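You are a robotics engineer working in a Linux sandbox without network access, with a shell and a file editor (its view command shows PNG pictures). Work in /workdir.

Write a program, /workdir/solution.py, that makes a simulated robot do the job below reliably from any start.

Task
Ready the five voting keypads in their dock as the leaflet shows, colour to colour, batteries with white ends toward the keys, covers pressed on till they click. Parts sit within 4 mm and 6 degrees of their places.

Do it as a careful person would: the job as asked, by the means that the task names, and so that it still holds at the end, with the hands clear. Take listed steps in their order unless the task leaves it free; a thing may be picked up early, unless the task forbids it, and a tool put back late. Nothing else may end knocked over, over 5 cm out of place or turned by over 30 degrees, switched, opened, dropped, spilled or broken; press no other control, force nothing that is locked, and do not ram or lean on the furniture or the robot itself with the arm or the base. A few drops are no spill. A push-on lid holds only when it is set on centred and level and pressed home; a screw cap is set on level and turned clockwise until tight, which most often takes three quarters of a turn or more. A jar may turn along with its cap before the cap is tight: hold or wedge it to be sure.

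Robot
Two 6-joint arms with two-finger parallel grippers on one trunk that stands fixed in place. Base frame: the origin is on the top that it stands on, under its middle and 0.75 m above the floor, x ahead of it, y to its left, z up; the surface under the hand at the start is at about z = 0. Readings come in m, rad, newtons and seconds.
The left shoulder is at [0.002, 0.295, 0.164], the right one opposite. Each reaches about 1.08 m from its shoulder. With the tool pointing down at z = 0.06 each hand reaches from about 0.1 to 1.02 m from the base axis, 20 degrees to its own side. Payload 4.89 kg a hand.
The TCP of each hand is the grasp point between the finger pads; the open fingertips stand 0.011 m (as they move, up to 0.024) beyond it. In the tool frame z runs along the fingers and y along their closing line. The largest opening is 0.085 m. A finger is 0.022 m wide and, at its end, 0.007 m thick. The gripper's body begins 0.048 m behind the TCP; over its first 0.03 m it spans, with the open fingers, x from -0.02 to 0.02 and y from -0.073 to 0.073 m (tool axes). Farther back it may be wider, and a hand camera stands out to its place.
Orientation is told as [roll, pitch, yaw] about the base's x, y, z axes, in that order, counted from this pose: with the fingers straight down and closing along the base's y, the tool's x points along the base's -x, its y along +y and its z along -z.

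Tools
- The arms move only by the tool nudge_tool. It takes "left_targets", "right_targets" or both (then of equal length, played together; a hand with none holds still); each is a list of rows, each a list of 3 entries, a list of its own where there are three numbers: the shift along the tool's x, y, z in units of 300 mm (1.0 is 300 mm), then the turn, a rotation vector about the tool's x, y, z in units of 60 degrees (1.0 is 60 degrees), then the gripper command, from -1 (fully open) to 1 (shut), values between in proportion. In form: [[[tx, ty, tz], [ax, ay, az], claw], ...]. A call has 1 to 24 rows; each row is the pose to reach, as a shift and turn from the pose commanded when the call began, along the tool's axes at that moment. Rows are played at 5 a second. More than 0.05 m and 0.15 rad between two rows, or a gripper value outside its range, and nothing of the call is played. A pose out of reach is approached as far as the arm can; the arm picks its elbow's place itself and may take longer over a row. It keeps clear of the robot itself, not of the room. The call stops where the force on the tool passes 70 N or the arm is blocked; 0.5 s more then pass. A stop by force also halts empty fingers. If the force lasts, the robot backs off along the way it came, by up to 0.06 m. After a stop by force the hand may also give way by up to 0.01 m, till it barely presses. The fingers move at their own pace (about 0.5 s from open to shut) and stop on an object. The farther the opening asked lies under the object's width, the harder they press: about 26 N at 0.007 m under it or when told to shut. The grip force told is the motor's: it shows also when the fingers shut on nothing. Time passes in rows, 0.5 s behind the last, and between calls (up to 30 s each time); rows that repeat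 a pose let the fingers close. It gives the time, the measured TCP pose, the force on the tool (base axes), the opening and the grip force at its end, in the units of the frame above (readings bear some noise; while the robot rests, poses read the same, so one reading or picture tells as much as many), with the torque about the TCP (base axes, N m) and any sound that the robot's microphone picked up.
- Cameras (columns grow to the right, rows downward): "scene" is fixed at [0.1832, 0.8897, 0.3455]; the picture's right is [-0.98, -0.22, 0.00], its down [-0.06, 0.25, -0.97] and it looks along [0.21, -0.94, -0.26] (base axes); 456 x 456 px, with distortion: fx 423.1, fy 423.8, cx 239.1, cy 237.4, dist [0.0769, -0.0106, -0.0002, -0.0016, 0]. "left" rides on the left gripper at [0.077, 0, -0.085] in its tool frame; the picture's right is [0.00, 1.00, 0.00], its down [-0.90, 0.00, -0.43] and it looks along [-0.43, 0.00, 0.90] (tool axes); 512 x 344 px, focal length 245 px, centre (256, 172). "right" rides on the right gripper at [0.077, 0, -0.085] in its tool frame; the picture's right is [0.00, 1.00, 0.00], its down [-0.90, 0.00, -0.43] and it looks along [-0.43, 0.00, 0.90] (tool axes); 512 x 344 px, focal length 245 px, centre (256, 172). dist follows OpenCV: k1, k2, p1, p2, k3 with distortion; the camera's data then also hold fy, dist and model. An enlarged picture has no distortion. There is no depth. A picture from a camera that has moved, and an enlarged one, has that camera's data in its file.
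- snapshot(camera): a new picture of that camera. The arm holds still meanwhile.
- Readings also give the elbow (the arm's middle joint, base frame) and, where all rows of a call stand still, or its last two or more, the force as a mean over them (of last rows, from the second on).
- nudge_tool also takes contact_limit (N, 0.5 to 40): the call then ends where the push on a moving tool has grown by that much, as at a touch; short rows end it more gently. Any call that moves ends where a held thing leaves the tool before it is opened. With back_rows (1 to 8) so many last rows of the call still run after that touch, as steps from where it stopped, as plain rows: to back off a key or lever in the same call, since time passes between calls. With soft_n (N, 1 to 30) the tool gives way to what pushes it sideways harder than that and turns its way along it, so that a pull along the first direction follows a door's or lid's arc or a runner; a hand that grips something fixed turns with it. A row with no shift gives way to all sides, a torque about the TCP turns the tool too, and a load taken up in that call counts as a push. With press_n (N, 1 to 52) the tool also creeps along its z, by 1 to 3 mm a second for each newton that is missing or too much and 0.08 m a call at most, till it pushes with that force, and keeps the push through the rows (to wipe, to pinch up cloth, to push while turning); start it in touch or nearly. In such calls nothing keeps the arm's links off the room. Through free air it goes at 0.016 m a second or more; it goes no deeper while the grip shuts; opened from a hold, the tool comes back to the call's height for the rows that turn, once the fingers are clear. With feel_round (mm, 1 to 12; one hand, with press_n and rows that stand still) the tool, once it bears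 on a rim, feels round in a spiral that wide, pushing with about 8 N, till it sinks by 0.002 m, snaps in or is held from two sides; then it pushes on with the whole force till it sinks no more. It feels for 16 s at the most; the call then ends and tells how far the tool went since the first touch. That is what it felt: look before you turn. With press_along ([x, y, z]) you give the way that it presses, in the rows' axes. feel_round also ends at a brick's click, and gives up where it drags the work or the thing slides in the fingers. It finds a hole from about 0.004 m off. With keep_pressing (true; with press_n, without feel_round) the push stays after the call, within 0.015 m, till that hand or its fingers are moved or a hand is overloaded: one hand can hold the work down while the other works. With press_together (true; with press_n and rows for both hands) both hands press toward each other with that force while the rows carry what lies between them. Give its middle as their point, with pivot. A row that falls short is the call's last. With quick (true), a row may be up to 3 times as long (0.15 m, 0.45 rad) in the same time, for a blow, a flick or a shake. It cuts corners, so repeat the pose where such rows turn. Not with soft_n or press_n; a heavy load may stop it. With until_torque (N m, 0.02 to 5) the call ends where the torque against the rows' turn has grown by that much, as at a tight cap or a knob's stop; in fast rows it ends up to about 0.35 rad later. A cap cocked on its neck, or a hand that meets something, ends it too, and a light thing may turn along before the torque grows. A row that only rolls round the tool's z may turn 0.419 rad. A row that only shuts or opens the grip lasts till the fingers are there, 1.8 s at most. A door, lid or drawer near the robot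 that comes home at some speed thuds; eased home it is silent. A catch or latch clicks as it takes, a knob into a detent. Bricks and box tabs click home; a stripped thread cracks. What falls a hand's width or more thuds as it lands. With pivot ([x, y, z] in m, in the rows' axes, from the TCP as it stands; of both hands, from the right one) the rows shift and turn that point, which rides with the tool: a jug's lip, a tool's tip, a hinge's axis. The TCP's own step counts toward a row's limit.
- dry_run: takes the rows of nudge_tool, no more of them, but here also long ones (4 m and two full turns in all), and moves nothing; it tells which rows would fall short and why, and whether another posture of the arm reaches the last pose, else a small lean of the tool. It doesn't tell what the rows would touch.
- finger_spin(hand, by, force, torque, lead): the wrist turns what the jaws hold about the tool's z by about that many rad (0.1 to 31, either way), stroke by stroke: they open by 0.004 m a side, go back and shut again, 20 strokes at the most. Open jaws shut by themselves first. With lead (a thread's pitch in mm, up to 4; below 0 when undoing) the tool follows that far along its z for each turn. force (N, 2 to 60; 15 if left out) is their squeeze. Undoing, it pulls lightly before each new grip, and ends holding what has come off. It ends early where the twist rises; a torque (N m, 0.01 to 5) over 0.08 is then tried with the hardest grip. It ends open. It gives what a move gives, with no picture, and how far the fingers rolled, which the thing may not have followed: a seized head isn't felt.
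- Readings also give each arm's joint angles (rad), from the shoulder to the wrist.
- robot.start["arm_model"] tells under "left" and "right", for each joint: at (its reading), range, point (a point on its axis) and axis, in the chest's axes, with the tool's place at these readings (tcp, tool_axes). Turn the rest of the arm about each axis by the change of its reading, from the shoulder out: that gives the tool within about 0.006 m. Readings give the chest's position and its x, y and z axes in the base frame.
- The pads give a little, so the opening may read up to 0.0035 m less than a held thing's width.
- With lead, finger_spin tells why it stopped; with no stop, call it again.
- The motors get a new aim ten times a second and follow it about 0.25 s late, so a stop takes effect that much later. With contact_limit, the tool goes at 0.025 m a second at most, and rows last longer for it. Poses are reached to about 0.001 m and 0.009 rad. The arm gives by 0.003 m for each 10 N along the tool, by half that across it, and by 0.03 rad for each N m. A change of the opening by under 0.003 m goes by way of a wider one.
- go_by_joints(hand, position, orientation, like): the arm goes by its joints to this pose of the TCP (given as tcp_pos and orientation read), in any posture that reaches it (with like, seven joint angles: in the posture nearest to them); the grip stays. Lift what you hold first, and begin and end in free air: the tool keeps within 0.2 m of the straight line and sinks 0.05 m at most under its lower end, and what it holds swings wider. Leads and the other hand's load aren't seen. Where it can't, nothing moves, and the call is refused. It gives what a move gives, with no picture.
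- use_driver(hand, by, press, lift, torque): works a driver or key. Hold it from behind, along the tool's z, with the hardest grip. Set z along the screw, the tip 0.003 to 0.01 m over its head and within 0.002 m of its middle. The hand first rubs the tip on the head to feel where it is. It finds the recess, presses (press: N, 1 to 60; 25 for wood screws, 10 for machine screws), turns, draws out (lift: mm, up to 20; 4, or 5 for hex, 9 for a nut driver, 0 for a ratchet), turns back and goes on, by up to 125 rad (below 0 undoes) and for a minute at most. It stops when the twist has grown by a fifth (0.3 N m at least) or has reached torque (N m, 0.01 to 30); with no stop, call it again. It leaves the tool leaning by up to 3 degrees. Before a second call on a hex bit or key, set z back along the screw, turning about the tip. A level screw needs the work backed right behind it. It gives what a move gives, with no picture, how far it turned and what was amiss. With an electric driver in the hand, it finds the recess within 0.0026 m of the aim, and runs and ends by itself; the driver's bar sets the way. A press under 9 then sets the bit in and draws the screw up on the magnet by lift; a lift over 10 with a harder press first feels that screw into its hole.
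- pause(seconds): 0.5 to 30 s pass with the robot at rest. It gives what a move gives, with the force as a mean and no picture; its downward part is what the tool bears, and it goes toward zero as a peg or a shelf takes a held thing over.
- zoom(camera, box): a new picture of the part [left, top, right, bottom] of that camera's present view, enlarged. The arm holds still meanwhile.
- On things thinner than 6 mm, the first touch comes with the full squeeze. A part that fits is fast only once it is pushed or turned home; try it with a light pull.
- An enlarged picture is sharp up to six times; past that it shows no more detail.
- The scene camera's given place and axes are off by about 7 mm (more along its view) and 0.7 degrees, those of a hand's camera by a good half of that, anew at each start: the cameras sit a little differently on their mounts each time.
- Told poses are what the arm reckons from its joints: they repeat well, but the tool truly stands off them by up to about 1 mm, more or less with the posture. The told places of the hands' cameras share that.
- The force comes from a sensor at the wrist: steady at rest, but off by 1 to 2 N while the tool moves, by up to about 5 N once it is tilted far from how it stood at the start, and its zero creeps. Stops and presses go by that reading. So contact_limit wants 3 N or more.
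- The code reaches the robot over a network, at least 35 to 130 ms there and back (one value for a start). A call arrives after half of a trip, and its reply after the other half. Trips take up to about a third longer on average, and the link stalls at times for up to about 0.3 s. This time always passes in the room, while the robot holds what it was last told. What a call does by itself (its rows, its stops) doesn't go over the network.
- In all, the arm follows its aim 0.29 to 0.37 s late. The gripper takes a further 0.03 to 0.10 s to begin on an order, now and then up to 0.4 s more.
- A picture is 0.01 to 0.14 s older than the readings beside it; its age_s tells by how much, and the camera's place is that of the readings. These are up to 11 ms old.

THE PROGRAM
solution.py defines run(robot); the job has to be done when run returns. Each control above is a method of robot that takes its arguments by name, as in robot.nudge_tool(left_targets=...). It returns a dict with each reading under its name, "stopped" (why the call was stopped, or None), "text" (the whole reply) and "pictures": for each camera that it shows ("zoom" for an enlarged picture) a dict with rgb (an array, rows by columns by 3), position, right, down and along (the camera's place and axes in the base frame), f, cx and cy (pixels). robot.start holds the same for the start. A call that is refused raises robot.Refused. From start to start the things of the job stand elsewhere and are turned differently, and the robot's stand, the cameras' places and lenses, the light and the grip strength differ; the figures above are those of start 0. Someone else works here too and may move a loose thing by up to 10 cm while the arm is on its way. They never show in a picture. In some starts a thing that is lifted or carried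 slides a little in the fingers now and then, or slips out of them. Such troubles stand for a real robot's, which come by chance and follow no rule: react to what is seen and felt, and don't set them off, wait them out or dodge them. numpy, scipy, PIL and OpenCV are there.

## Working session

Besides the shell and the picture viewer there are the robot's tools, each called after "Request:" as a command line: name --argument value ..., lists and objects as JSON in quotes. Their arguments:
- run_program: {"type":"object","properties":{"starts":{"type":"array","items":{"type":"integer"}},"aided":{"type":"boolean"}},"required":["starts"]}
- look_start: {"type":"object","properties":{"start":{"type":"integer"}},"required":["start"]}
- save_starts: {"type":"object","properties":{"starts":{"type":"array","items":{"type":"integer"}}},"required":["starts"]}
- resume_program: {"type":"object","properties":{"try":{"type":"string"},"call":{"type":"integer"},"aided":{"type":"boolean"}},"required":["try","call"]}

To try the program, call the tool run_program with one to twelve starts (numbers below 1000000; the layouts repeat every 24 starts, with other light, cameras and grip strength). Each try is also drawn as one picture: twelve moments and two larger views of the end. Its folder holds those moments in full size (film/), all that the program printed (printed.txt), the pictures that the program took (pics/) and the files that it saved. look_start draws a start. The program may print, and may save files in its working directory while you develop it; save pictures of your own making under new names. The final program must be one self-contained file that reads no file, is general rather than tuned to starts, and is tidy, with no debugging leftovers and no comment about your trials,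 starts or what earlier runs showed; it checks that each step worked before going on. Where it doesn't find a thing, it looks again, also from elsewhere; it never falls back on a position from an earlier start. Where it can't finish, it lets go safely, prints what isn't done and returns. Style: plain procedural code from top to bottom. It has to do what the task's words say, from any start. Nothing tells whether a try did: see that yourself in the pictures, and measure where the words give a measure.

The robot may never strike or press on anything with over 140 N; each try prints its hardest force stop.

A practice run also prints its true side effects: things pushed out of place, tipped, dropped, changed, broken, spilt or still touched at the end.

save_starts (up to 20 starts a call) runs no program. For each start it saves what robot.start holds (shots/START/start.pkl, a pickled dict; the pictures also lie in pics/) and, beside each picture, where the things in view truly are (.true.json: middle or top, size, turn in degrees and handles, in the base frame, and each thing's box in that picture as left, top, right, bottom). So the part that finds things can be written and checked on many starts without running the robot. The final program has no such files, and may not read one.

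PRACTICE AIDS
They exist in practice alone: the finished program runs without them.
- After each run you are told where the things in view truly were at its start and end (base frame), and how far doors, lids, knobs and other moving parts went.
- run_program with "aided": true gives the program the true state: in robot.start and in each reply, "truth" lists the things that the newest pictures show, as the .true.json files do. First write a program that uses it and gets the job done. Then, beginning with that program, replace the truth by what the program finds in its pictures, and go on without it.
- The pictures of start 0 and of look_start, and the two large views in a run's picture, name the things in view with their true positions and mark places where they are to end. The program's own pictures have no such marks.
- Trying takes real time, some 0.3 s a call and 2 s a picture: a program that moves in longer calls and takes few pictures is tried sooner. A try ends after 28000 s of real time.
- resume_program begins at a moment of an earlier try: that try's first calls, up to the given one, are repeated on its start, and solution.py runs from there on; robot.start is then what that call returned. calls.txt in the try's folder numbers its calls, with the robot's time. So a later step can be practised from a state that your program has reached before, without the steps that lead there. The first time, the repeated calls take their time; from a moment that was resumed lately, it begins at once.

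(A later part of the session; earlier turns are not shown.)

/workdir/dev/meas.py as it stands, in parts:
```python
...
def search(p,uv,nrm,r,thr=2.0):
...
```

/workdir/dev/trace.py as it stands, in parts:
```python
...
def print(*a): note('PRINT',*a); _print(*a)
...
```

```bash
cd /workdir; cat src/f_pick.py src/g_place.py
```

```text
# ---------------------------------------------------------------- picking up and putting down

# Where along its length a part may be held, and how high over its underside the fingertips then stand (mm).
HOLDS = {"keypad": (12, 22, 35, 52, -20, -50), "cover": (0, 10, -10, 19, -19), "battery": (0, 7, -7, 14, -14)}
TIP_HEIGHTS = {"keypad": (12, 8, 4), "cover": (2.4, 4.2), "battery": (2.6, 4.3, 6, 7.5)}
HOVER, CARRYING_HEIGHT = 0.07, 0.045
SQUEEZE = 12 * MM  # this far under a thing's width, the fingers press with their whole force
TIGHT = 100  # the added cost of a grip for which the fingers have to brush past a neighbour


def grips(kind):
    """Ways to hold a thing, the plainest first. Only from a plain hold can it be set in its place.

    A hand that comes in rolled sideways turns the thing its own way as the fingers shut.
    """
    sideways = [(x, 0, 0, abs(x - HOLDS[kind][0]) / 12) for x in HOLDS[kind]]
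    endways = [(0, y, np.pi / 2, 1.5 + abs(y) / 8) for y in (0, 2.5, -2.5, 5, -5, 7.5, -7.5, 9.5, -9.5)]
    rolls = (0, 0.2, -0.2) if kind == "keypad" else (0,)
    holds = [*product(sideways, (0, 0.2, -0.2, 0.4, -0.4, 0.6, -0.6), rolls, TIP_HEIGHTS[kind][:3]),
             *product(endways if kind != "keypad" else (), (0, 0.25, -0.25, 0.5, -0.5), rolls, TIP_HEIGHTS[kind])]
    found = []
    for ((x, y, yaw, cost), tilt, roll, low), flip in product(holds, (0, np.pi)):
        width, odd = SIZE[kind][0 if yaw else 1], abs(low - TIP_HEIGHTS[kind][0])
        pad = np.clip(-tilt / 0.6, -1, 1) * 6 * MM
        lift, skew = low * MM + (11 * MM - abs(pad)) * abs(np.sin(tilt)), abs(roll) * width / 2
        point = frame((x * MM, y * MM, lift))
        hand = pointing_down(yaw + flip, tilt) @ frame((-pad, 0, -tip_length(width)))
        if kind != "keypad" or x > 0 or lift + skew < SHOULDER_Z - 4 * MM:
            found.append(SimpleNamespace(
                tool=point @ frame(turn=(roll, 0, 0)) @ hand, in_hand=np.linalg.inv(point @ hand), width=width,
                plain=not (yaw or tilt or roll) and odd < 2 and (kind != "keypad" or 0 < x < 40),
                depth=(SIZE[kind][2] + (6 - low) * MM + skew) / np.cos(tilt),
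                cost=cost + 6 * abs(tilt) + 12 * abs(roll) + flip / 10 + odd / 5))
    return sorted(found, key=lambda grip: grip.cost)


def hover_over(tool):
    return tool @ frame((0, 0, -HOVER))


def room_at(tool, width, prisms):
    """How much room the hand has round a thing at best, and at which opening."""
    shut = min(clearance(pose, hand_shape(width), prisms) for pose in (tool, hover_over(tool)))
    return max((min(shut, clearance(tool, hand_shape(width + 2 * gap), prisms), gap), width + 2 * gap)
               for gap in (7 * MM, 5 * MM, 3 * MM))


def best_plan(thing, pose, seat, limit=TIGHT, without=None):
    """The cheapest way under limit to take up a thing that lies at pose, or None."""
    best, prisms = None, obstacles(thing, without)
    worry = min(sum(np.linalg.norm((failed - pose)[:2, 3]) < 0.03 for _, failed in world.balked) / 2, 3)
    for grip, arm in product(world.grips[thing.kind], world.arms):
        cost = grip.cost + worry + (0 if grip.plain else 6) + (0 if arm is world.busy else 1.2)
        tool = pose @ grip.tool
        if cost >= limit or not (fits(arm, tool) and fits(arm, hover_over(tool))):
            continue
        room, opening = room_at(tool, grip.width, prisms)
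        cost += max(5 - room / MM, 0) ** 2 / 2 + (0 if room > 0 else TIGHT)
        if room > -2 * MM and cost < limit:
            direct = grip.plain and seat is not None and can_set(arm, seat, grip)
            cost += 6 if grip.plain and not direct else 0
            if cost < limit:
                limit, best = cost, SimpleNamespace(arm=arm, thing=thing, seat=seat, grip=grip, opening=opening,
                                                    room=room, direct=direct, cost=cost)
    return best


def pick(plan):
    """Take up a thing. Returns False, with nothing touched, where the plan needs to be made anew."""
    arm, thing, grip = plan.arm, plan.thing, plan.grip
    take_turn(arm)
    arm.opening, tool = plan.opening, thing.pose @ grip.tool
    world.spot = thing.pose[:3, 3]
    if not approach(arm, hover_over(tool), tool, raised(tool, CARRYING_HEIGHT)):
        return False
    pose = refit(look(arm, around(thing.kind, thing.pose, 0.025)), thing)
    if pose is None:
        forget(thing)
        raise Setback(f"the {name_of(thing)} is not where it was")
    thing.pose, tool = pose, pose @ grip.tool
    if not within_reach(arm, tool) or room_at(tool, grip.width, obstacles(thing))[0] < min(plan.room - MM, 2.5 * MM):
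        return False
    straight(arm, tool @ frame((0, 0, -grip.depth)))
    correct(arm, tool @ frame((0, 0, -grip.depth)), np.clip(plan.room / 3, 0.5 * MM, 1.2 * MM))
    width = set_fingers(arm, grip.width - SQUEEZE) if feel_way(arm, tool, 6) < 2.5 * MM else 0
    forget(thing)
    if not -4.5 * MM < width - grip.width < 2.5 * MM:
        world.balked.append((arm, tool))
        set_fingers(arm, plan.opening)
        straight(arm, hover_over(tool), rest=0)
        raise Setback(f"the {name_of(thing)} was not gripped")
    slip = offset(tool, tool_pose(arm))
    in_hand = frame((-slip[0], 0, -slip[2])) @ grip.in_hand
    arm.load = SimpleNamespace(thing=thing, width=width, in_hand=in_hand)
    rise(arm, max(CARRYING_HEIGHT, pose[2, 3] + 0.02))
    return True


def see_load(arm):
    """Measure how the thing sits between the fingers, where it may have slid or tipped."""
    load = arm.load
    kind, colour = load.thing.kind, load.thing.colour
    view = look(arm, around(kind, tool_pose(arm) @ load.in_hand, 0.012), at_load=True)
    if kind == "cover":
        hide(view, np.vstack([carry(bay_pose(colour), box_corners(-0.09, -0.07, 0.026, 0.01, 0.01)),
                              carry(bay_pose(colour), box_corners(-0.069, 0.069, 0.026, 0.015, 0.026))]))
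    loose = 3 if load.thing.fallen else 1
    slack = np.array([3 * MM, 0.4 * MM, 0.8 * MM * loose, 1e-4 if kind == "battery" else 0.01, 0.05, 0.008])
    pose, quality = fit_pose([view], kind, colour, view.tool @ load.in_hand, slack, 2.5 * MM)
    if quality < 0.85:
        pads, unmoved = frame((0, 0, tip_length(load.width) - 4 * MM)), quality
        for along, down, pitch in product((0, 5, -5, 11, -11), (0, 4), (0, 0.15, -0.15, 0.3, -0.3)):
            slid = pads @ frame((along * MM, 0, down * MM), (0, pitch, 0)) @ np.linalg.inv(pads)
            other = fit_pose([view], kind, colour, view.tool @ slid @ load.in_hand, slack, 4 * MM)
            if other[1] > max(quality, unmoved + 0.12):
                pose, quality = other
    if quality < 0.47:
        raise Setback(f"the {name_of(load.thing)} does not show between the fingers")
    load.in_hand = np.linalg.inv(view.tool) @ pose


def let_go(arm):
    """Open just enough to free the thing; returns it."""
    load, arm.load = arm.load, None
    set_fingers(arm, load.width + 9 * MM)
    return load.thing


def free_spots(arm):
    """Level places with room all round where the arm can put down what it holds, the nearest first."""
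    load, prisms = arm.load, obstacles()
    half_x, half_y, _ = SIZE[load.thing.kind] / 2
    outline = np.array([(x, y, 2 * MM, 0) for x in np.linspace(-half_x, half_x, 9) for y in (-half_y, 0, half_y)])
    fingers, now = hand_shape(load.width + 0.01), arm.aim @ load.in_hand
    places = sorted(product(np.arange(0.15, 0.62, 0.025), np.arange(-0.42, 0.42, 0.025)),
                    key=lambda place: np.linalg.norm(place - now[:2, 3]))
    for place in places:
        height = BOARD_Z * (level_gaps(np.array([place]), np.array(world.boards + [TABLE]))[:-1] < 0).any()
        if clearance(frame((*place, height)), np.array([(0, 0, 2 * MM, 0)]), prisms) < half_y + 0.015:
            continue
        for turn in np.radians([0, 30, -30, 60, -60, 90, -90, 135, -135, 180]):
            pose = level(*place, height, yaw_of(now) + turn)
            tool = pose @ np.linalg.inv(load.in_hand)
            tool = raised(tool, max(height + 1.5 * MM - carry(tool, fingers[:, :3])[:, 2].min(), 0))
            if (clearance(pose, outline, prisms) > 0.015 and fits(arm, tool) and fits(arm, raised(tool, 0.05))
                    and clearance(raised(tool, 3 * MM), fingers, prisms) > 4 * MM
                    and not resting(load.thing.kind, pose)[1]):
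                yield pose, tool


def set_aside(arm, seat=None):
    """Put the held thing down; given its seat, where it can be taken up with a plain grip."""
    thing = arm.load.thing
    for pose, tool in free_spots(arm):
        if seat and best_plan(thing, pose, seat, 3) is None or not approach(arm, raised(tool, 0.05), tool):
            continue
        world.spot = pose[:3, 3]
        straight(arm, raised(tool, 0.018), rest=0)
        feel_way(arm, raised(tool, -6 * MM), 4)
        check_hold(arm)
        let_go(arm)
        world.things.append(make_thing(thing.kind, thing.colour, pose, 1, fallen=False))
        rise(arm, 0.06)
        return
    raise Setback(f"there is no room to put the {name_of(thing)} down")


# ---------------------------------------------------------------- setting in

ENTRY = {"keypad": 10 * MM, "cover": 4.2 * MM, "battery": 4 * MM}  # how far a part sinks from its first touch
HOME_TOP = {"cover": 25.8 * MM, "battery": 18.2 * MM}  # over the keypad's underside


def bay_seat(colour):
    return next(seat for seat in world.seats if seat.kind == "keypad" and seat.colour == colour)


def bay_pose(colour):
    return world.dock @ frame((BAY_X, BAY_Y[colour], BAY_FLOOR))


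def seat_pose(seat):
    """Where a part is to end: in the bay of a colour, or on the keypad in that bay."""
    if seat.kind == "keypad":
        return bay_pose(seat.colour)
    height = SHOULDER_Z if seat.kind == "cover" else WELL_FLOOR
    return bay_seat(seat.colour).thing.pose @ frame((WELL_X, seat.side * SLOT_Y, height))


def release_pose(seat, in_hand):
    """The tool pose at which a part is let go. A battery drops in, as the fingers stay above the rim."""
    tool = seat_pose(seat) @ np.linalg.inv(in_hand)
    if seat.kind == "battery":
        tips = carry(tool, hand_shape(2 * BATTERY_R)[:, :3])
        tool = raised(tool, BAY_FLOOR + NECK_Z + 1.2 * MM - tips[:, 2].min())
    return tool


def lookout_for(arm, seat, tool):
    """A pose, turned like tool, from which the seat shows past the thing in the hand."""
    bay = bay_pose(seat.colour)
    if seat.kind != "keypad":
        return overlook(arm, carry(bay, (WELL_X + 8 * MM, 0, NECK_Z)), 0.145, tool)
    from_tags = tool[:3, 0] @ bay[:3, 0] < 0
    return overlook(arm, carry(bay, (TAG_X - BAY_X + 0.055 * from_tags, 0, 0.01)), 0.162, tool)


def can_set(arm, seat, grip):
    tool = release_pose(seat, grip.in_hand)
    return fits(arm, tool) and fits(arm, lookout_for(arm, seat, tool))


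def fit_near(view, kind, colour, guess, slack):
    """Fit a thing that should lie at guess, seeking more widely if it does not."""
    pose, quality = fit_pose([view], kind, colour, guess, slack, 2.5 * MM)
    if quality < 0.7:
        wide = fit_pose([view], kind, colour, guess, np.multiply(slack, (2, 2, 1, 1, 1, 3)), 7 * MM)
        return max((pose, quality), wide, key=lambda fit: fit[1])
    return pose, quality


def see_dock(arm, colour):
    """Measure the dock anew round one bay."""
    view = look(arm, carry(bay_pose(colour), box_corners(-0.095, 0, 0.115, 0.01, 0.01)))
    for thing in world.things:
        if thing.seated and thing.kind == "keypad":
            hide(view, carry(thing.pose, box_corners(-0.069, 0.071, 0.028, 0.009, SHOULDER_Z)))
            hide(view, carry(thing.pose, box_corners(-0.003, 0.071, 0.028, 0.009, 0.028)))
    pose, quality = fit_near(view, "empty dock", None, world.dock, (3 * MM, 3 * MM, 0.7 * MM, 0.002, 0.002, 0.01))
    if quality < 0.5:
        raise Setback("the dock is not where it was")
    move_dock(pose)


def see_keypad(arm, colour):
    """Measure a keypad in its bay anew. One that twice fails to show there counts as not seated."""
    seat = bay_seat(colour)
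    view = look(arm, around("keypad", seat.thing.pose, 8 * MM))
    guess = level(*seat.thing.pose[:2, 3], bay_pose(colour)[2, 3], yaw_of(seat.thing.pose))
    pose, quality = fit_near(view, "keypad", colour, guess, (2 * MM, 2 * MM, 0.7 * MM, 0.003, 0.003, 0.02))
    seat.doubts = seat.doubts + 1 if quality < 0.5 else 0
    if seat.doubts > 1:
        for other in world.seats:
            if other.colour == colour:
                forget(other.thing)
                other.thing, other.doubts = None, 0
    if quality < 0.5:
        raise Setback(f"the {colour} keypad is not where it was")
    drift = (pose - bay_pose(colour))[:2, 3]
    if np.linalg.norm(drift) > 2.5 * MM:
        move_dock(frame((*drift, 0)) @ world.dock)
    seat.thing.pose = pose


def lower_in(arm, seat):
    """Line the held part up with its seat and lower it; returns whether it went all the way in."""
    see_load(arm)
    (see_dock if seat.kind == "keypad" else see_keypad)(arm, seat.colour)
    goal = release_pose(seat, arm.load.in_hand)
    brink = raised(goal, ENTRY[seat.kind] + 2.5 * MM)
    follow(arm, line(arm.aim, raised(goal, 0.028), 0.03) + line(raised(goal, 0.028), brink))
    correct(arm, brink, 0.7 * MM)

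    def short():
        check_hold(arm)
        return tool_pose(arm)[2, 3] - goal[2, 3]

    arm.snapped = False
    feel_way(arm, raised(goal, 0 if seat.kind == "battery" else -4 * MM), 5)
    if seat.kind == "battery":
        if short() < 1.8 * MM:
            correct(arm, goal, 0.7 * MM)
        return arm.snapped or short() < 1.8 * MM
    if short() < -3 * MM:
        raise Setback(f"nothing holds the {name_of(arm.load.thing)} up in its seat")
    for radius in (1.5 * MM, 2.5 * MM):
        if short() > 3 * MM and not arm.snapped:
            wiggle(arm, radius)
    if seat.kind == "cover" and (arm.snapped or short() < 3.5 * MM):
        press(arm, 16)
    return short() < 3 * MM or arm.snapped and seat.kind == "cover"


def pusher_pose(seat, flip):
    """The tool pose at which the shut fingertips rest on a battery or cover that is home."""
    keypad = bay_seat(seat.colour).thing.pose
    x, y, _ = carry(keypad, (WELL_X, 0.8 * seat.side * SLOT_Y, 0))
    return frame((x, y, BAY_FLOOR + HOME_TOP[seat.kind] + tip_length(SHUT))) @ pointing_down(yaw_of(keypad) + flip)


def push_home(arm, goal):
    """Press a part home with the shut fingertips, from above it; returns whether it sits."""
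    arm.opening = SHUT
    straight(arm, raised(goal, 0.017))
    if feel_way(arm, raised(goal, -1 * MM), 3) > 0.017:
        return False
    press(arm, 14)
    return abs(tool_pose(arm)[2, 3] - goal[2, 3]) < (2.7 * MM if arm.snapped else 1.5 * MM)


def occupy(seat, thing):
    forget(thing)
    thing.pose, thing.seated, seat.thing = seat_pose(seat), True, thing
    world.things.append(thing)


def set_in(arm, seat):
    """Bring the held part to its seat and make it fast there."""
    world.spot, seat.pressed = seat_pose(seat)[:3, 3], False
    for _ in range(3):
        goal = release_pose(seat, arm.load.in_hand)
        if not approach(arm, lookout_for(arm, seat, goal), goal):
            return set_aside(arm, seat)
        if lower_in(arm, seat):
            break
        rise(arm, CARRYING_HEIGHT)
    else:
        raise Setback(f"the {name_of(arm.load.thing)} does not go in")
    thing, fast = let_go(arm), True
    if seat.kind == "battery" or seat.kind == "cover" and not arm.snapped:
        rise(arm, 0.044)
        fast = push_home(arm, pusher_pose(seat, np.pi * (arm.aim[:3, 0] @ world.dock[:3, 0] > 0)))
    rise(arm, 0.07)
    if not fast:
        raise Setback(f"the {name_of(thing)} did not click in")
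    occupy(seat, thing)


def lies_in(thing, seat):
    """Whether a part has come to lie in a seat, though maybe not pressed home."""
    half_x, half_y, half_z = SIZE[thing.kind] / 2
    marks = box_corners(-half_x, half_x, half_y, half_z, half_z)
    room = {"keypad": (3, 3, 3), "cover": (3, 3, 7), "battery": (4, 4, 10)}[thing.kind]
    return any((abs(carry(np.linalg.inv(seat_pose(seat)) @ thing.pose @ level(0, 0, 0, flip), marks) - marks)
                < np.array(room) * MM).all() for flip in ((0, np.pi) if thing.kind == "cover" else (0,)))


def settle(seat, thing):
    """Make a part fast in the seat that it lies in already."""
    world.spot, seat.pressed = thing.pose[:3, 3], True
    if seat.kind == "keypad":
        return occupy(seat, thing)
    for arm, goal in product(free_arms(), [pusher_pose(seat, flip) for flip in (0, np.pi)]):
        if fits(arm, goal):
            take_turn(arm)
            arm.opening, arm.snapped = SHUT, False
            if approach(arm, raised(goal, 0.045), goal):
                forget(thing)
                fast = push_home(arm, goal)
                rise(arm, 0.07)
                if not fast:
                    raise Setback(f"the {name_of(thing)} did not click in")
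                return occupy(seat, thing)
```

```bash
cd /workdir; cat src/z_run.py src/b_geom.py; cat mk.sh dev/trace.py dev/logger.py dev/ed.py dev/sum.py dev/drop.py
```

```text
# ---------------------------------------------------------------- the job

STEPS = (("keypad", 0), ("battery", 1), ("battery", -1), ("cover", 0))  # as in the leaflet: part and slot
TRIES = 9  # for each seat


def make_seat(kind, colour, side):
    return SimpleNamespace(kind=kind, colour=colour, side=side, shade="teal" if kind == "battery" else colour,
                           thing=None, tries=0, doubts=0, pressed=False)


def open_seats():
    """The empty seats under which all is in place, in the order of the leaflet."""
    under = {"keypad": (), "battery": ("keypad",), "cover": ("keypad", "battery")}
    return [seat for seat in world.seats if seat.thing is None and seat.tries < TRIES and all(
        other.thing for other in world.seats if other.colour == seat.colour and other.kind in under[seat.kind])]


def pairings(seats):
    """Each of these seats with each loose part that belongs in it."""
    return [(seat, thing) for seat, thing in product(seats, world.things)
            if (thing.kind, thing.colour) == (seat.kind, seat.shade) and not thing.seated]


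def next_plan(seats, most):
    """The easiest move toward filling one of these seats, or None. What lies on the dock goes first."""
    pairs = pairings(seats)
    for chosen, limit in (([pair for pair in pairs if on_dock(pair[1])], most), (pairs, 8), (pairs, most)):
        best = None
        for seat, thing in chosen:
            best = best_plan(thing, thing.pose, seat, best.cost if best else limit) or best
        if best:
            return best
    return None


def clearing_plan(seats):
    """A move that takes away a neighbour which keeps the fingers from a part, or None."""
    for (seat, thing), other in product(pairings(seats), world.things):
        near = other is not thing and not other.seated and np.linalg.norm((other.pose - thing.pose)[:2, 3]) < 0.14
        if near and best_plan(thing, thing.pose, seat, without=other) and (plan := best_plan(other, other.pose, None)):
            return plan
    return None


def advance():
    """Make the next move of the job."""
    seats = open_seats()
    for seat, thing in pairings(seats):
        if not seat.pressed and lies_in(thing, seat):
            return settle(seat, thing)
    due = seats[:1] if seats[0].kind == "battery" else [seat for seat in seats if seat.kind == seats[0].kind]
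    plan = next_plan(due, TIGHT) or clearing_plan(due) or next_plan(due, np.inf)
    if plan is None:
        shift = (0, -0.12, 0.12)[due[0].tries // 3]
        for seat in due:
            seat.tries += 3
        world.balked = []
        for _, thing in pairings(due):
            forget(thing)
        survey(shift)
    elif pick(plan):
        (plan.seat or due[0]).tries += 1
        (set_in if plan.direct else set_aside)(plan.arm, plan.seat)


def recover():
    """After a setback, get the working hand up and free, and see what lies where."""
    arm = world.busy
    rise(arm, 0.07)
    for spot in (world.spot, world.dock[:3, 3]):
        view = look_at(np.r_[spot[:2], 0], 0.42, 0.2)
        if view:
            review([view])
        if arm.load:
            set_aside(arm)
        if view:
            hunt([view])
        if not missing():
            break


def clear_hands():
    """Put down what is still held, and lift the working hand well clear."""
    arm = world.busy
    with suppress(Setback):
        if arm.load:
            set_aside(arm)
    with suppress(Setback):
        if arm.load:
            feel_way(arm, raised(arm.aim, -arm.aim[2, 3]), 4)
            let_go(arm)
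        rise(arm, 0.15)


def run(robot):
    world.robot, world.reply = robot, robot.start
    world.arms = [make_arm("left", 1), make_arm("right", -1)]
    world.boards, world.things, world.balked = [], [], []
    world.busy, world.dock, world.spot = world.arms[0], None, None
    world.grips = {kind: grips(kind) for kind in HOLDS}
    world.seats = [make_seat(kind, colour, side) for kind, side in STEPS for colour in COLOURS]
    step, patience = learn_table, 30
    for _ in range(300):
        try:
            step()
            step = advance
        except Setback as setback:
            print(f"Setback: {setback}.")
            step = learn_table if world.spot is None else recover
            patience -= 10 if step is learn_table else 1
        if patience <= 0 or not open_seats():
            break
    clear_hands()
    undone = [f"{seat.kind} for the {seat.colour} bay" for seat in world.seats if seat.thing is None]
    print("Not done: " + ", ".join(undone) + "." if undone else "All five keypads are ready in their dock.")


# ---------------------------------------------------------------- geometry

def frame(position=(0, 0, 0), turn=(0, 0, 0)):
    """A pose from a position and a rotation vector."""
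    pose = np.eye(4)
    pose[:3, :3] = Rotation.from_rotvec(turn).as_matrix()
    pose[:3, 3] = position
    return pose


def level(x, y, z, yaw):
    return frame((x, y, z), (0, 0, yaw))


def carry(pose, points):
    return np.asarray(points) @ pose[:3, :3].T + pose[:3, 3]


def raised(pose, height):
    return frame((0, 0, height)) @ pose


def yaw_of(pose):
    return np.arctan2(pose[1, 0], pose[0, 0])


def turn_of(pose):
    return Rotation.from_matrix(pose[:3, :3]).as_rotvec()


def offset(a, b):
    """Shift and rotation vector that lead from pose a to pose b, in the axes of a."""
    between = np.linalg.inv(a) @ b
    return np.r_[between[:3, 3], turn_of(between)]


def shifted(pose, step):
    return pose @ frame(step[:3], step[3:])


def box_corners(x0, x1, half_y, z0, z1):
    return np.array([(x, y, z) for x in (x0, x1) for y in (-half_y, half_y) for z in (z0, z1)])


def corners(kind):
    length, width, height = SIZE[kind]
    if kind == "keypad":
        return np.vstack([box_corners(0, length / 2, width / 2, 0, height),
                          box_corners(-length / 2, 0, width / 2, 0, SHOULDER_Z)])
    return box_corners(-length / 2, length / 2, width / 2, 0, height)
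#!/bin/sh
# mk.sh [dev files...] : builds solution.py
cd /workdir; cat src/[a-z]_*.py "$@" > solution.py; python3 -m py_compile solution.py && rm -rf __pycache__
_print=print
def print(*a): note('PRINT',*a); _print(*a)
def wrap_(name,before=None,after=None):
    f=globals()[name]
    def g(*a,**k):
        c=before(*a,**k) if before else None
        r=f(*a,**k)
        if after: after(r,c,*a,**k)
        return r
    globals()[name]=g
QS=[0]
wrap_('fit_pose',after=lambda r,c,*a,**k:QS.append(r[1]))
wrap_('look',after=lambda r,c,*a,**k:QS.__setitem__(slice(None),[0]))
def tipz(arm): return 'tipz %.1f'%(1000*(tool_pose(arm)[2,3]-tip_length(reading(arm,'grip_width'))))
def Q(): return 'q %.2f/%d'%(max(QS),len(QS)-1)
wrap_('pick',lambda p:(note('PICK',name_of(p.thing),'->',p.seat and (p.seat.colour,p.seat.side),p.arm.name,'cost %.1f room %.1f'%(p.cost,p.room*1000),'direct' if p.direct else 'FETCH','fallen' if p.thing.fallen else '',mm(p.thing.pose),'grip',mm(p.grip.tool),'t=%.0f'%world.reply['clock']),p.thing.pose)[1],
      lambda r,c,p:note('  picked',r,offset(c,p.thing.pose)*1000,Q(),'w %.1f'%(p.arm.load.width*1000) if r else ''))
wrap_('see_load',lambda arm:arm.load.in_hand,lambda r,c,arm:note('  inhand',offset(c,arm.load.in_hand)*1000,Q()))
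wrap_('see_dock',lambda *a:world.dock,lambda r,c,*a:note('  dock',offset(c,world.dock)*1000,Q()))
wrap_('see_keypad',lambda a,col:bay_seat(col).thing.pose,lambda r,c,a,col:note('  keypad',offset(c,bay_seat(col).thing.pose)*1000,Q()))
wrap_('feel_way',after=lambda r,c,arm,goal,lim:note('   felt',offset(goal,tool_pose(arm))[:3]*1000,reading(arm,'contact_force'),tipz(arm),'touch' if world.reply['stopped'] else '',world.reply.get('heard','')))
wrap_('press',lambda arm,*a,**k:tool_pose(arm),lambda r,c,arm,f,**k:note('   press',f,offset(c,tool_pose(arm))[:3]*1000,reading(arm,'contact_force'),tipz(arm),world.reply.get('heard','')))
wrap_('wiggle',lambda arm,*a,**k:tool_pose(arm),lambda r,c,arm,f,**k:note('   WIGGLE',f,offset(c,tool_pose(arm))[:3]*1000,reading(arm,'contact_force'),tipz(arm),world.reply.get('heard','')))
wrap_('lower_in',after=lambda r,c,*a:r or note('  NOT LOWERED'))
wrap_('set_aside',lambda *a:note('ASIDE'),lambda r,c,*a:note('  aside at',world.spot*1000))
wrap_('feasible',after=lambda r,c,*a:r or note('  DRY',LOG[-1][2]['text'][:150]))
wrap_('approach',after=lambda r,c,a,g,*b:r or note('  NO APPROACH',a.name,mm(g)))
wrap_('take_stock',after=lambda r,c,v:note('STOCK missing',missing(),'dock',mm(world.dock)))
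wrap_('review',after=lambda r,c,v:note('REVIEW missing',missing(),'dock',mm(world.dock)))
wrap_('likely_spots',after=lambda r,c,v,k,col:note(' SPOTS',k,col,np.array(r)*1000))
wrap_('fit_fallen',after=lambda r,c,v,k,col,s:note(' FALLEN',k,col,r and (mm(r.pose),'%.2f'%r.quality),Q()))
wrap_('settle',lambda s,t:note('SETTLE',s.kind,s.colour,s.side))
wrap_('survey',lambda s:note('SURVEY',s))
wrap_('calibrate',lambda arm:arm.eye,lambda r,c,arm:note('CAL',arm.name,offset(c,arm.eye)*1000,mm(world.dock)))
wrap_('find_leaflet',after=lambda r,c,arm:note('LEAFLET',np.round(r[0],3).tolist() if r else None,len(r)))
CAP=globals().get('CAP',1000)
class Capped(Exception): pass
def cap_(*a):
    if len(LOG)>CAP: raise Capped()
wrap_('advance',cap_); wrap_('recover',cap_)
run=logged(run)


# ======== dev only
import pickle, time, traceback, sys
np.set_printoptions(precision=2, suppress=True, linewidth=200)
LOG=[]; NOTES=[]
def note(*a):
    s=' '.join(str(x) for x in a); NOTES.append('[%d] '%len(LOG)+s)
def mm(T): 
    return '(%.1f %.1f %.1f|%.1f %.1f %.1f)'%(*T[:3,3]*1000,*np.degrees(Rotation.from_matrix(T[:3,:3]).as_euler('xyz')))
class Proxy:
    def __init__(s,r): s._r=r; s.start=r.start; s.Refused=r.Refused
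    def __getattr__(s,n):
        f=getattr(s._r,n)
        def g(**k):
            r=f(**k); LOG.append((n,k,r))
            if r.get('heard') or (r.get('stopped') and 'as much as was asked' not in r['stopped']):
                note('   stop/sound:',r['stopped'],r.get('heard'))
            return r
        return g
def logged(main):
    def run(robot):
        t=time.time()
        try: main(Proxy(robot))
        except Exception: note(traceback.format_exc()); print(traceback.format_exc()[-600:])
        finally:
            pickle.dump((robot.start,LOG),open('log.pkl','wb')); open('notes.txt','w').write('\n'.join(NOTES)+'\n')
            print('real %.0f s, calls %d'%(time.time()-t,len(LOG)))
    return run
def sub(path, old, new, count=1):
    path='/workdir/'+path
    s=open(path).read()
    assert old in s, (path, old)
    open(path,'w').write(s.replace(old,new,count))
def cut(path, start, end, new):
    path='/workdir/'+path
    s=open(path).read()
    i=s.index(start); j=s.index(end,i) if end else len(s)
    open(path,'w').write(s[:i]+new+s[j:])
H,G,V,A,S,P,L,Z=['src/%s.py'%n for n in 'a_head b_geom c_vision d_arms e_survey f_pick g_place z_run'.split()]
# sum.py RUN_DIR... : only the unusual lines of the notes
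import sys,re
for d in sys.argv[1:]:
    print('=====',d); dry=0; out=[]
    for l in open(d+'/notes.txt'):
        l=l.rstrip()
        if 'DRY' in l: dry+=1; continue
        m=re.search(r' q ([01]\.\d\d)/',l)
        odd=any(k in l for k in ('FORCED','Setback','Gave','SPOTS','FALLEN','SETTLE','SURVEY','FETCH','WIGGLE','NOT LOW','left the tool','Traceback','Error','Not done','ASIDE'))
        if m and float(m[1])<0.72 and 'picked False' not in l: odd=True
        if 'PICK' in l and float(re.search(r'room (-?[\d.]+)',l)[1])<3: odd=True
        if 'stop/sound' in l and 'None snap' not in l and 'as much' not in l: odd=True
        if not odd: continue
        l=re.sub(r' dock \(.*| t=\d+|PRINT |direct ','',l); l=re.sub(r'\s+',' ',l)
        out.append((('(%d dry) '%dry) if dry else '')+l[:150]); dry=0
    print('\n'.join(out[:70]))
# forced drops: opens the fingers at a random row of the carry
CAP=1300
RNG=None; DROPS={'keypad':2,'battery':5,'cover':3}; ARMED=[False]
_follow=follow; _set_in=set_in
def set_in(arm,seat):
    global RNG
    if RNG is None: RNG=np.random.default_rng(int(abs(world.robot.start['left_tcp_pos'][0]+world.dock[0,3])*1e6))
    ARMED[0]=DROPS[seat.kind]>0 and RNG.random()<0.55
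    try: return _set_in(arm,seat)
    finally: ARMED[0]=False
def follow(arm,poses,rest=2):
    if ARMED[0] and arm.load and rest==3:
        ARMED[0]=False; DROPS[arm.load.thing.kind]-=1
        poses=(poses+poses[-1:]*3)
        k=int(RNG.integers(max(1,len(poses)//3),len(poses)))
        if k>18: play(arm,poses[:k-12]); poses=poses[k-12:]; k=12
        part=(poses+poses[-1:]*3)[:k+2]
        rows=rows_to(arm,part); key=list(rows)[0]
        for row in rows[key][k:]: row[2]=float(np.clip(1-2*(arm.load.width+0.012)/WIDEST,-1,1))
        world.reply=world.robot.nudge_tool(**rows); arm.aim=part[-1].copy()
        note('FORCED DROP',name_of(arm.load.thing),'at',mm(part[k]@arm.load.in_hand),world.reply.get('heard'))
        play(arm,[arm.aim]*2); check_hold(arm)
        note('  still held'); return _follow(arm,poses[k+2:] or poses[-1:],rest)
    return _follow(arm,poses,rest)
```

```bash
cd /workdir; cat src/e_survey.py
```

```text
# ---------------------------------------------------------------- getting to know the table

TABLE_CHART = SimpleNamespace(middle=np.array([0.4, 0]), cell=2 * MM, count=800)


def robot_prisms():
    """The table top, the arms' feet with their shoulders, and the mast that leans back between them."""
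    prisms = [TABLE, prism(np.eye(4), 0, 0, 0.12, 0.05), prism(frame((-0.12, 0, 0)), 0.1, 0, 1, 0.03)]
    for arm in world.arms:
        prisms += [prism(level(*arm.foot, 0, 0), 0, 0, 0.03, 0.078), prism(level(*arm.foot, 0, 0), 0, 0, 0.23, 0.062)]
    return prisms


def tall_points(first, second):
    """Corners that show in two views and stand well above the table."""
    grey = [np.uint8(view.value * 250 / view.value.max()) for view in (first, second)]
    here = cv2.goodFeaturesToTrack(grey[0], 700, 0.01, 4, mask=1 - first.hidden)[:, 0]
    guess = np.float32(project(second, on_plane(first, here, 0.1)))
    there, tracked, _ = cv2.calcOpticalFlowPyrLK(*grey, here, guess, winSize=(17, 17), maxLevel=2,
                                                 flags=cv2.OPTFLOW_USE_INITIAL_FLOW)
    lenses = [np.array([[view.f, 0, view.centre[0]], [0, view.f, view.centre[1]], [0, 0, 1]])
              @ np.linalg.inv(view.pose)[:3] for view in (first, second)]
    points = cv2.triangulatePoints(*lenses, here.T.astype(float), there.T.astype(float)).T
    points = points[:, :3] / points[:, 3:]
    sound = (tracked[:, 0] == 1) & (np.linalg.norm(project(second, points) - there, axis=1) < 1)
    return points[sound & (points[:, 2] > 0.04) & (points[:, 2] < 0.4) & (abs(points[:, :2]) < 1.2).all(axis=1)]


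def leaflet_prisms(points):
    """Steps that enclose the sloping sheet on which most of the points lie."""
    best = points[:0]
    for a, b, c in np.random.default_rng(0).choice(points, (300, 3)) if len(points) else ():
        normal = np.cross(b - a, c - a)
        near = abs((points - a) @ normal) < 0.007 * np.linalg.norm(normal)
        if near.sum() > len(best) and abs(normal[2]) < 0.85 * np.linalg.norm(normal):
            best = points[near]
    if len(best) < 30:
        return []
    normal = np.linalg.svd(best - best.mean(axis=0))[2][2]
    normal *= np.sign(normal[2])
    face = level(*best.mean(axis=0)[:2], 0, np.arctan2(-normal[1], -normal[0]))
    run_back = normal[2] / np.hypot(*normal[:2])
    across = np.sort(carry(np.linalg.inv(face), best)[:, 1])[[1, -2]] + (-0.015, 0.015)
    top = np.sort(best[:, 2])[-2] + 0.025
    back = (top - best[:, 2].mean()) * run_back + 0.05
    prisms = []
    for low in np.arange(0, top, 0.025):
        front = (low - best[:, 2].mean()) * run_back
        prisms.append(prism(face @ frame(((front + back) / 2, across.mean(), 0)),
                            (back - front) / 2, np.ptp(across) / 2, low + 0.025))
    return prisms


def find_leaflet(arm):
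    for y, yaw in ((0.08, 0), (-0.1, 0), (0.15, 0.4), (-0.1, -0.4)):
        views = []
        for side in (0.03, -0.03):
            travel(arm, frame((0.4, y + side, 0.4)) @ pointing_down(yaw, -0.5))
            views.append(look(arm))
        prisms = leaflet_prisms(tall_points(*views))
        if prisms:
            return prisms
    return []


def wood_chart(views):
    """The table from above: 1 where it has the warm colour of the boards, -1 where it is bare."""
    warmth, seen = np.sum([from_above(view, view.rgb @ (1, 1, -2) / (view.rgb.sum(axis=2) + 1), TABLE_CHART, BOARD_Z)
                           for view in views], axis=0)
    warmth /= np.maximum(seen, 1)
    warmth -= np.median(warmth[(seen > 0) & (abs(warmth - 0.04) < 0.12)])
    return np.float32(np.interp(warmth, (-0.1, -0.06, 0.03, 0.1, 0.22, 0.28), (-0.2, -1, -1, 1, 1, 0)) * (seen > 0))


def board_prisms(views):
    """The two wooden boards, as the rectangles of their sizes that cover most wood."""
    wood, prisms = wood_chart(views), []
    for size, pegs in BOARDS:
        _, mean, pose, outline = best_rectangle(wood, TABLE_CHART, size)
        if mean > 0.1:
            prisms += [prism(pose, size[0] / 2 - inset, size[1] / 2 - inset, top)
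                       for inset, top in ((0, BOARD_Z), (0.012, BOARD_Z + pegs))]
            cv2.fillConvexPoly(wood, outline, -1)
    return prisms


def bin_prisms(views):
    """The yellow bin that stands beside the boards, if the views show it."""
    points = []
    for view in views:
        mask = colour_mask(view, "yellow", HUES["yellow"][2][1]).astype(np.uint8)
        for contour in cv2.findContours(mask, cv2.RETR_EXTERNAL, cv2.CHAIN_APPROX_SIMPLE)[0]:
            footprint = np.float32(on_plane(view, contour[:, 0], 0)[:, :2])
            if cv2.contourArea(footprint) > 0.011 and min(cv2.minAreaRect(footprint)[1]) > 0.09:
                points += list(footprint)
    if not points:
        return []
    middle, (length, width), degrees = cv2.minAreaRect(np.array(points))
    return [prism(level(*middle, 0, np.radians(degrees)), length / 2, width / 2, BIN_HEIGHT, 0.015)]


def fit_camera(arm, views, dock):
    """Fit the camera's place on the hand and the dock's pose together; returns the pose and its agreement."""
    eye, step = arm.eye, np.zeros(12)
    slack = np.array([4 * MM] * 3 + [0.008] * 3 + [0.02, 0.02, 1 * MM, 0.002, 0.002, 0.1])

    def apply(trial):
        arm.eye = shifted(eye, (trial * slack)[:6])
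        for view in views:
            view.pose = view.anchor @ arm.eye
        return shifted(dock, (trial * slack)[6:])

    for reach in np.array([14, 9, 5, 2.5, 1.5, 0.8]) * MM:
        pose = apply(step)
        edges = dock_edges() + (bay_edges() if reach < 2 * MM else [])
        matches = [match_edges(view, pose, edges, reach) for view in views]
        scales = [max(0.25 * reach / pixel_size(view, pose[:3, 3]), 0.5) for view in views]
        step = least_squares(lambda trial: np.r_[robust_gaps(views, apply(trial), matches, scales), trial],
                             step, method="lm").x
    pose = apply(step)
    return pose, np.median([agreement(view, pose, match) for view, match in zip(views, matches)])


def colour_gains(views):
    """The gains that give the walls between the dock's bays their true grey."""
    walls = carry(world.dock, [(x, y, SIZE["dock"][2]) for x in np.linspace(-0.06, 0.07, 14)
                               for y in np.array([-111, -37, 37, 111]) * MM])
    greys = []
    for view in views:
        pixels = project(view, walls)
        greys += list(sample(view.raw, pixels)[0][in_sight(view, pixels)])
    grey = np.median(greys, axis=0)
    return DOCK_GREY * grey.mean() / grey


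def calibrate(arm):
    """Learn the camera's place on the hand and its colour cast from views of the dock, near, far and all round."""
    take_turn(arm)
    for _ in range(3):
        spot, views = carry(world.dock, (TAG_X / 2, 0, SIZE["dock"][2])), []
        plan = ((0, 0.34, 0), (0, 0.19, 0), (1.6, 0.27, 0.35), (3.1, 0.32, 0), (3.1, 0.2, -0.3), (-1.6, 0.25, -0.35))
        tools = [overlook(arm, spot, distance, pointing_down(yaw_of(world.dock) + yaw + extra, pitch))
                 for yaw, distance, pitch in plan for extra in (0, 0.4, -0.4)]
        choices = [[tool for tool in tools[k:k + 3] if roomy(arm, tool)][:1] for k in range(0, len(tools), 3)]
        for tool in sorted(sum(choices, []), key=lambda tool: station_of(arm, tool)[5]):
            if approach(arm, tool):
                views.append(look(arm, carry(world.dock, box_corners(-0.1, 0.08, 0.2, 0.018, 0.018))))
        rough = dock_in(views)
        if rough is not None:
            eye = arm.eye
            world.dock, quality = fit_camera(arm, views, rough)
            if quality > 0.55:
                arm.mount, arm.gains = np.linalg.inv(views[-1].tool) @ views[-1].pose, colour_gains(views)
                return
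            arm.eye = eye
        world.dock = find_dock(sweep(arm))
        take_turn(arm)
    raise Setback(f"the {arm.name} camera could not be set by the dock")


def sweep(arm, shift=0.0):
    """Enlarged views of the arm's half of the table."""
    take_turn(arm)
    arm.opening, views = WIDEST, []
    width, height = arm.picture_size.tolist()
    for x, y, pitch in ((0.36, 0.2, 0.45), (0.45, 0.24, 0.27), (0.54, 0.27, 0.1)):
        travel(arm, frame((x - abs(shift) / 2, arm.side * (y + shift), 0.38)) @ pointing_down(shift, pitch))
        for left in (0, round(0.387 * width)):
            views.append(look(arm, box=[left, 0, left + round(0.613 * width), round(0.613 * height)]))
    return views


def move_dock(pose):
    for thing in world.things:
        if thing.seated:
            thing.pose = pose @ np.linalg.inv(world.dock) @ thing.pose
    world.dock = pose


def find_dock(views):
    """Find the dock in these views, or else in new ones from elsewhere."""
    tries = [(arm, shift) for shift in (0, -0.15, 0.12) for arm in free_arms()[::-1]]
    while (pose := dock_in(views)) is None:
        if not tries:
            raise Setback("the dock is nowhere to be seen")
        views = views + sweep(*tries.pop(0))
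    return pose


def follow_dock(views):
    """Take the dock's place from these views if they show that it has moved."""
    rough = dock_in(views)
    if rough is not None:
        pose, _ = fit_pose(views, "dock", None, rough, (5 * MM, 5 * MM, 0.5 * MM, 0.002, 0.002, 0.05), 6 * MM)
        if np.linalg.norm(offset(world.dock, pose) * (1, 1, 0, 0, 0, 0.15)) > 2 * MM:
            move_dock(pose)


def refit(view, thing):
    """The thing's pose, fitted anew near its known place, or None if it is not there."""
    if thing.fallen:
        slack = (2 * MM, 2 * MM, 0.4 * MM, 1e-4 if thing.kind == "battery" else 0.01, 0.01, 0.03)
        pose, quality = fit_pose([view], thing.kind, thing.colour, thing.pose, slack, 2.5 * MM)
    else:
        found = fit_lying(view, thing.kind, thing.colour, thing.pose)
        pose, quality = found.pose, found.quality
    if quality < 0.55 * (thing.quality if thing.fallen else 1):
        return None
    return pose if thing.kind != "battery" or white_end_shows(view, pose) > -0.15 * thing.fallen else None


def forget(thing):
    world.things = [other for other in world.things if other is not thing]


def review(views):
    """Follow the dock, and forget the loose things whose places show in full, but without them."""
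    follow_dock(views)
    for thing in [thing for thing in world.things if not thing.seated]:
        frame_of_it = around(thing.kind, thing.pose, 4 * MM)
        showing = [view for view in views if in_sight(view, project(view, frame_of_it)).all()]
        if showing and all(refit(view, thing) is None for view in showing):
            forget(thing)


def take_stock(views):
    """Add to the known things those that lie plainly on the table or on the boards."""
    for thing in distinct([thing for view in views for thing in things_in(view) if not on_dock(thing)]):
        if (thing.kind, thing.colour) in missing() and not any(overlap(thing, other) for other in world.things):
            world.things.append(thing)


def missing():
    """Kind and colour of each part whose place is not known."""
    known = world.things + [arm.load.thing for arm in world.arms if arm.load]
    return list((Counter((seat.kind, seat.shade) for seat in world.seats)
                 - Counter((thing.kind, thing.colour) for thing in known)).elements())


# ---------------------------------------------------------------- finding what lies askew

# The slants (roll, pitch) from which the fit of a part is begun.
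SLANTS = {"keypad": ((0, 0), (0, 0.15), (0, -0.15), (0.3, 0), (-0.3, 0)),
          "cover": ((0, 0), (0, 0.3), (0, -0.3), (0.35, 0), (-0.35, 0)),
          "battery": ((0, 0), (0, 0.3), (0, -0.3), (0, 0.6), (0, -0.6))}


def colour_scores(view, kind, colour):
    """1 where a view has a part's colour and -1 where not; little where a known thing accounts for it."""
    mask = colour_mask(view, colour, HUES[colour][2][1]).astype(np.uint8)
    if kind == "keypad":
        cv2.drawContours(mask, cv2.findContours(mask, cv2.RETR_EXTERNAL, cv2.CHAIN_APPROX_NONE)[0], -1, 1, cv2.FILLED)
    known = np.zeros_like(mask)
    for thing in world.things:
        if (thing.kind, thing.colour) == (kind, colour):
            hide(view, carry(thing.pose, corners(kind)), known)
    for x, y, yaw, half_x, half_y, _, top in world.leaflet:
        hide(view, carry(level(x, y, 0, yaw), box_corners(-half_x, half_x, half_y, top - 0.025, top)), known)
    return np.float32(np.where(mask, 1 - 0.7 * known, -1))


def sprawl(view, colour):
    """Where on the table's chart a colour spreads wider than any part, as it does on the floor, mat or bin."""
    laid, shown = from_above(view, colour_mask(view, colour, HUES[colour][2][2], 2), TABLE_CHART, 0.02)
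    core = cv2.erode(np.uint8(cv2.blur(laid + ~shown, (7, 7)) > 0.4), np.ones((55, 55), np.uint8))
    return cv2.dilate(core, np.ones((59, 59), np.uint8)) > 0


def likely_spots(views, kind, colour):
    """Places where the views show a patch that may be a missing part, the likeliest first."""
    found, size = [], np.array(PATCH[kind][0]) * 0.85
    for view in views:
        scores, _ = from_above(view, colour_scores(view, kind, colour), TABLE_CHART, 0.02)
        scores[sprawl(view, colour)] = 0
        for _ in range(3):
            merit, mean, pose, outline = best_rectangle(scores, TABLE_CHART, size, 4 * MM)
            if mean < 0.3:
                break
            found.append((merit, raised(pose, 0.02)[:3, 3]))
            cv2.circle(scores, outline.mean(axis=0).astype(int).tolist(), 25, -1, cv2.FILLED)
    spots = []
    for _, spot in sorted(found, key=lambda each: -each[0]):
        if all(np.linalg.norm(spot - other) > 0.04 for other in spots):
            spots.append(spot)
    return spots


def fit_fallen(views, kind, colour, spot):
    """Find a part in any pose near a spot from two close views; returns it, or None."""
    (length, width), middle = PATCH[kind]
    chart = SimpleNamespace(middle=spot[:2], cell=MM, count=int((length + 0.1) / MM))
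    scores = [colour_scores(view, kind, colour) for view in views]
    starts = []
    for z in np.arange(0, 0.046, 0.004) + SIZE[kind][2] / 2:
        laid = np.min([from_above(view, image, chart, z)[0] for view, image in zip(views, scores)], axis=0)
        merit, _, pose, _ = best_rectangle(laid, chart, (length, width), 3 * MM)
        starts.append((merit, raised(pose, z)))
    slack = (5 * MM, 5 * MM, 5 * MM, 1e-4 if kind == "battery" else 0.2, 0.2, 0.15)
    best = None
    for (_, start), flip, slant in product(sorted(starts, key=lambda each: -each[0])[:3],
                                           (0,) if kind == "cover" else (0, np.pi), SLANTS[kind]):
        guess = start @ level(0, 0, 0, flip) @ frame(turn=(*slant, 0)) @ frame((-middle, 0, -SIZE[kind][2] / 2))
        pose, _ = fit_pose(views, kind, colour, guess, slack, 6 * MM)
        pose, quality = fit_pose(views, kind, colour, pose, slack, 2 * MM)
        patch = (middle - 0.4 * length, middle + 0.4 * length, -0.3 * width, 0.3 * width, 0.8 * SIZE[kind][2])
        filled = min(patch_values(view, image, pose, *patch).mean() for view, image in zip(views, scores))
        thing = make_thing(kind, colour, pose, quality, fallen=True)
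        if (filled > 0.2 and quality > (best.quality if best else 0.4)
                and not any(kind == other.kind and overlap(thing, other) for other in world.things)
                and (kind != "battery" or sum(white_end_shows(view, pose) for view in views) > 0)):
            best = thing
    return best


def hunt(views):
    """Look closely wherever the views show the colour of a missing part."""
    for kind, colour in missing():
        for spot in likely_spots(views, kind, colour)[:4]:
            half = SIZE[kind][0] / 2 + 0.03
            first = look_at(spot, 0.21, half)
            second = first and look_at(spot, 0.21, half, unlike=first)
            thing = second and fit_fallen([first, second], kind, colour, spot)
            if thing:
                world.things.append(thing)
                break


def survey(shift):
    """Look over the whole table."""
    views = [view for arm in free_arms() for view in sweep(arm, shift)]
    review(views)
    hunt(views)


def learn_table():
    """Find the leaflet, the dock, the boards and the parts, and set both cameras."""
    left, right = world.arms
    world.fixtures = robot_prisms()
    take_turn(right)
    station = station_of(right, right.aim)
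    travel(right, tool_at(right, (min(station[0], 0.45), station[1], 0.4, 0, 0, station[5])))
    world.leaflet = find_leaflet(right)
    world.fixtures += world.leaflet
    views = sweep(right)
    world.dock = find_dock(views)
    calibrate(right)
    calibrate(left)
    views += sweep(left)
    for view in views:
        view.pose = view.anchor @ view.arm.eye
        develop(view, view.arm.gains)
    world.boards = board_prisms(views)
    world.fixtures += bin_prisms(views)
    take_stock(views)
    world.spot = world.dock[:3, 3]
    hunt(views)
```

```bash
cd /workdir; grep -h -B0 "felt" runs/020_start*/notes.txt | python3 -c "
import sys,re
import numpy as np
z=[];
for l in sys.stdin:
    m=re.search(r'felt \[(.*?)\] \[(.*?)\] tipz ([-\d.]+) (touch)?',l)
    o=np.array(m[1].split(),float); f=np.array(m[2].split(),float)
    if not m[4]: z.append((o[2],f[2],float(m[3])))
z=np.array(z); print(len(z)); print(np.histogram(z[:,0],bins=np.arange(-4,3,0.5)))
print(z[z[:,0]<-1.3].round(1).tolist())
"; grep -h "Setback" runs/020_start*/printed.txt | sort | uniq -c
```

```text
      1 Setback: the battery does not go in.
      1 Setback: the battery is not where it was.
      3 Setback: the battery slipped out.
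      2 Setback: the battery was not gripped.
      1 Setback: the blue keypad was not gripped.
      1 Setback: the left arm was held up.
      1 Setback: the orange keypad slipped out.
      2 Setback: the right arm was held up.
      1 Setback: the yellow keypad was not gripped.Traceback (most recent call last):
  File "<string>", line 7, in <module>
    o=np.array(m[1].split(),float); f=np.array(m[2].split(),float)
               ~^^^
TypeError: 'NoneType' object is not subscriptable
```

```bash
cd /workdir; grep -h "felt" runs/020_start136/notes.txt | head -5; grep -h "felt" runs/020_start*/notes.txt | python3 -c "
import sys,re
import numpy as np
z=[];
for l in sys.stdin:
    m=re.search(r'felt \[(.*?)\] \[(.*?)\] tipz ([-\d.]+) ?(touch)?',l)
    if not m: print('??',l[:100]); continue
    o=np.array(m[1].split(),float); f=np.array(m[2].split(),float)
    if not m[4]: z.append((o[2],f[2],float(m[3])))
z=np.array(z); print(len(z)); print(np.histogram(z[:,0],bins=np.arange(-4,3,0.5)))
print(z[z[:,0]<-1.3].round(1).tolist())
"; python3 dev/sum.py runs/020_start* | grep -B3 -A2 -E "not gripped|held up|does not go"
```

```text
[66]    felt [-0.08 -0.38 -0.8 ] [ 0.1 -0.5  0.2] tipz 24.7  
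[73]    felt [-0.32  0.41 -4.79] [0.2 0.3 1.1] tipz 21.9 touch 
[80]    felt [ 0.48 -0.36  0.35] [ 0.5 -0.3  0.5] tipz 15.5  
[90]    felt [ -0.15   0.05 -13.13] [ 0.1  1.  -0.4] tipz 29.3 touch 
[97]    felt [-0.01  0.18  0.86] [0.4 0.6 0.2] tipz 22.9  
383
(array([  0,   0,   1,   3,   9,  26,  62, 114, 105,  37,  19,   6,   1]), array([-4. , -3.5, -3. , -2.5, -2. , -1.5, -1. , -0.5,  0. ,  0.5,  1. ,
        1.5,  2. ,  2.5]))
[[-1.5, -0.2, 17.2], [-1.6, 0.8, 14.6], [-1.5, -0.1, 14.1], [-1.9, -0.6, 24.8], [-1.4, 0.1, 7.4], [-2.0, 0.0, 17.8], [-2.0, -0.4, 15.0], [-1.4, 0.7, 17.8], [-1.5, 0.9, 7.8], [-1.6, 0.0, 30.7], [-2.4, 0.1, 31.7], [-1.8, 0.3, 31.0], [-2.2, 0.2, 31.5], [-2.5, 0.2, 5.8], [-1.6, -0.7, 30.7], [-1.4, 0.3, 25.2], [-1.4, 0.6, 14.4], [-1.7, 0.0, 4.8], [-1.4, 0.1, 4.7]]
===== runs/020_start122
[83] Setback: the yellow keypad was not gripped.
[86] SPOTS keypad yellow [[ 81.63 209.17 20. ]]
[92] FALLEN keypad yellow ('(70.7 213.5 0.1|0.3 0.1 -3.4)', '0.94') q 0.94/60
--
(1 dry) [150] PICK blue keypad -> ('blue', 0) right cost 12.5 room 7.0 FETCH (195.7 355.1 5.1|1.5 3.8 -152.9) grip (-20.0 0.0 29.0|180.0 0.0 180.0)
[158] ASIDE
===== runs/020_start123
[225] Setback: the battery was not gripped.
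[227] SPOTS battery teal [[ 614.82 34.41 20. ]
[231] FALLEN battery teal ('(618.6 40.5 0.5|-0.0 -0.6 81.4)', '0.98') q 0.98/60
--
[91] WIGGLE 0.0015 [ 0.16 -0.58 8.5 ] [-0.5 1.4 3.8] tipz 20.8
[234] Setback: the battery slipped out.
[235] stop/sound: stopped in row 1 (left hand): the held thing left the tool; the commanded pose is now the measured one None
[235] Setback: the left arm was held up.
[238] SPOTS battery teal [[ 535.91 -181.18 20. ]
[242] FALLEN battery teal ('(544.0 -179.5 8.1|-0.0 -1.6 17.9)', '1.00') q 1.00/60
[276] NOT LOWERED
[282] NOT LOWERED
[289] NOT LOWERED
[290] Setback: the battery does not go in.
[293] ASIDE
[327] Setback: the battery was not gripped.
[329] SPOTS battery teal [[ 466.39 -457.6 20. ]
[333] FALLEN battery teal ('(458.8 -460.9 -0.1|0.1 0.3 -157.0)', '0.98') q 0.98/60
--
(1 dry) [127] WIGGLE 0.0015 [ 0.28 -0.06 8.4 ] [-1.1 0. 2.8] tipz 21.5
[137] Setback: the orange keypad slipped out.
[139] stop/sound: stopped in row 1 (right hand): the held thing left the tool; the commanded pose is now the measured one None
[139] Setback: the right arm was held up.
[144] SPOTS keypad orange [[104.3 187.57 20. ]
[150] FALLEN keypad orange ('(113.8 189.5 0.2|0.1 0.0 -5.1)', '0.98') q 0.98/60
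(1 dry) [287] Setback: the battery slipped out.
[288] stop/sound: stopped in row 1 (right hand): the held thing left the tool; the commanded pose is now the measured one None
[288] Setback: the right arm was held up.
[291] SPOTS battery teal [[ 341. -237. 20.]]
[295] FALLEN battery teal ('(342.1 -241.1 7.8|0.0 -0.0 -90.5)', '1.00') q 1.00/60
--
===== runs/020_start142
[62] SPOTS cover green [[ 635.04 -353.36 20. ]
[67] FALLEN cover green ('(637.7 -360.4 0.2|1.1 0.9 -76.7)', '0.75') q 0.77/30
[89] Setback: the blue keypad was not gripped.
[92] SPOTS keypad blue [[306.91 407.02 20. ]]
[97] FALLEN keypad blue ('(304.1 418.3 7.6|-0.1 0.3 -93.7)', '1.00') q 1.00/60
```

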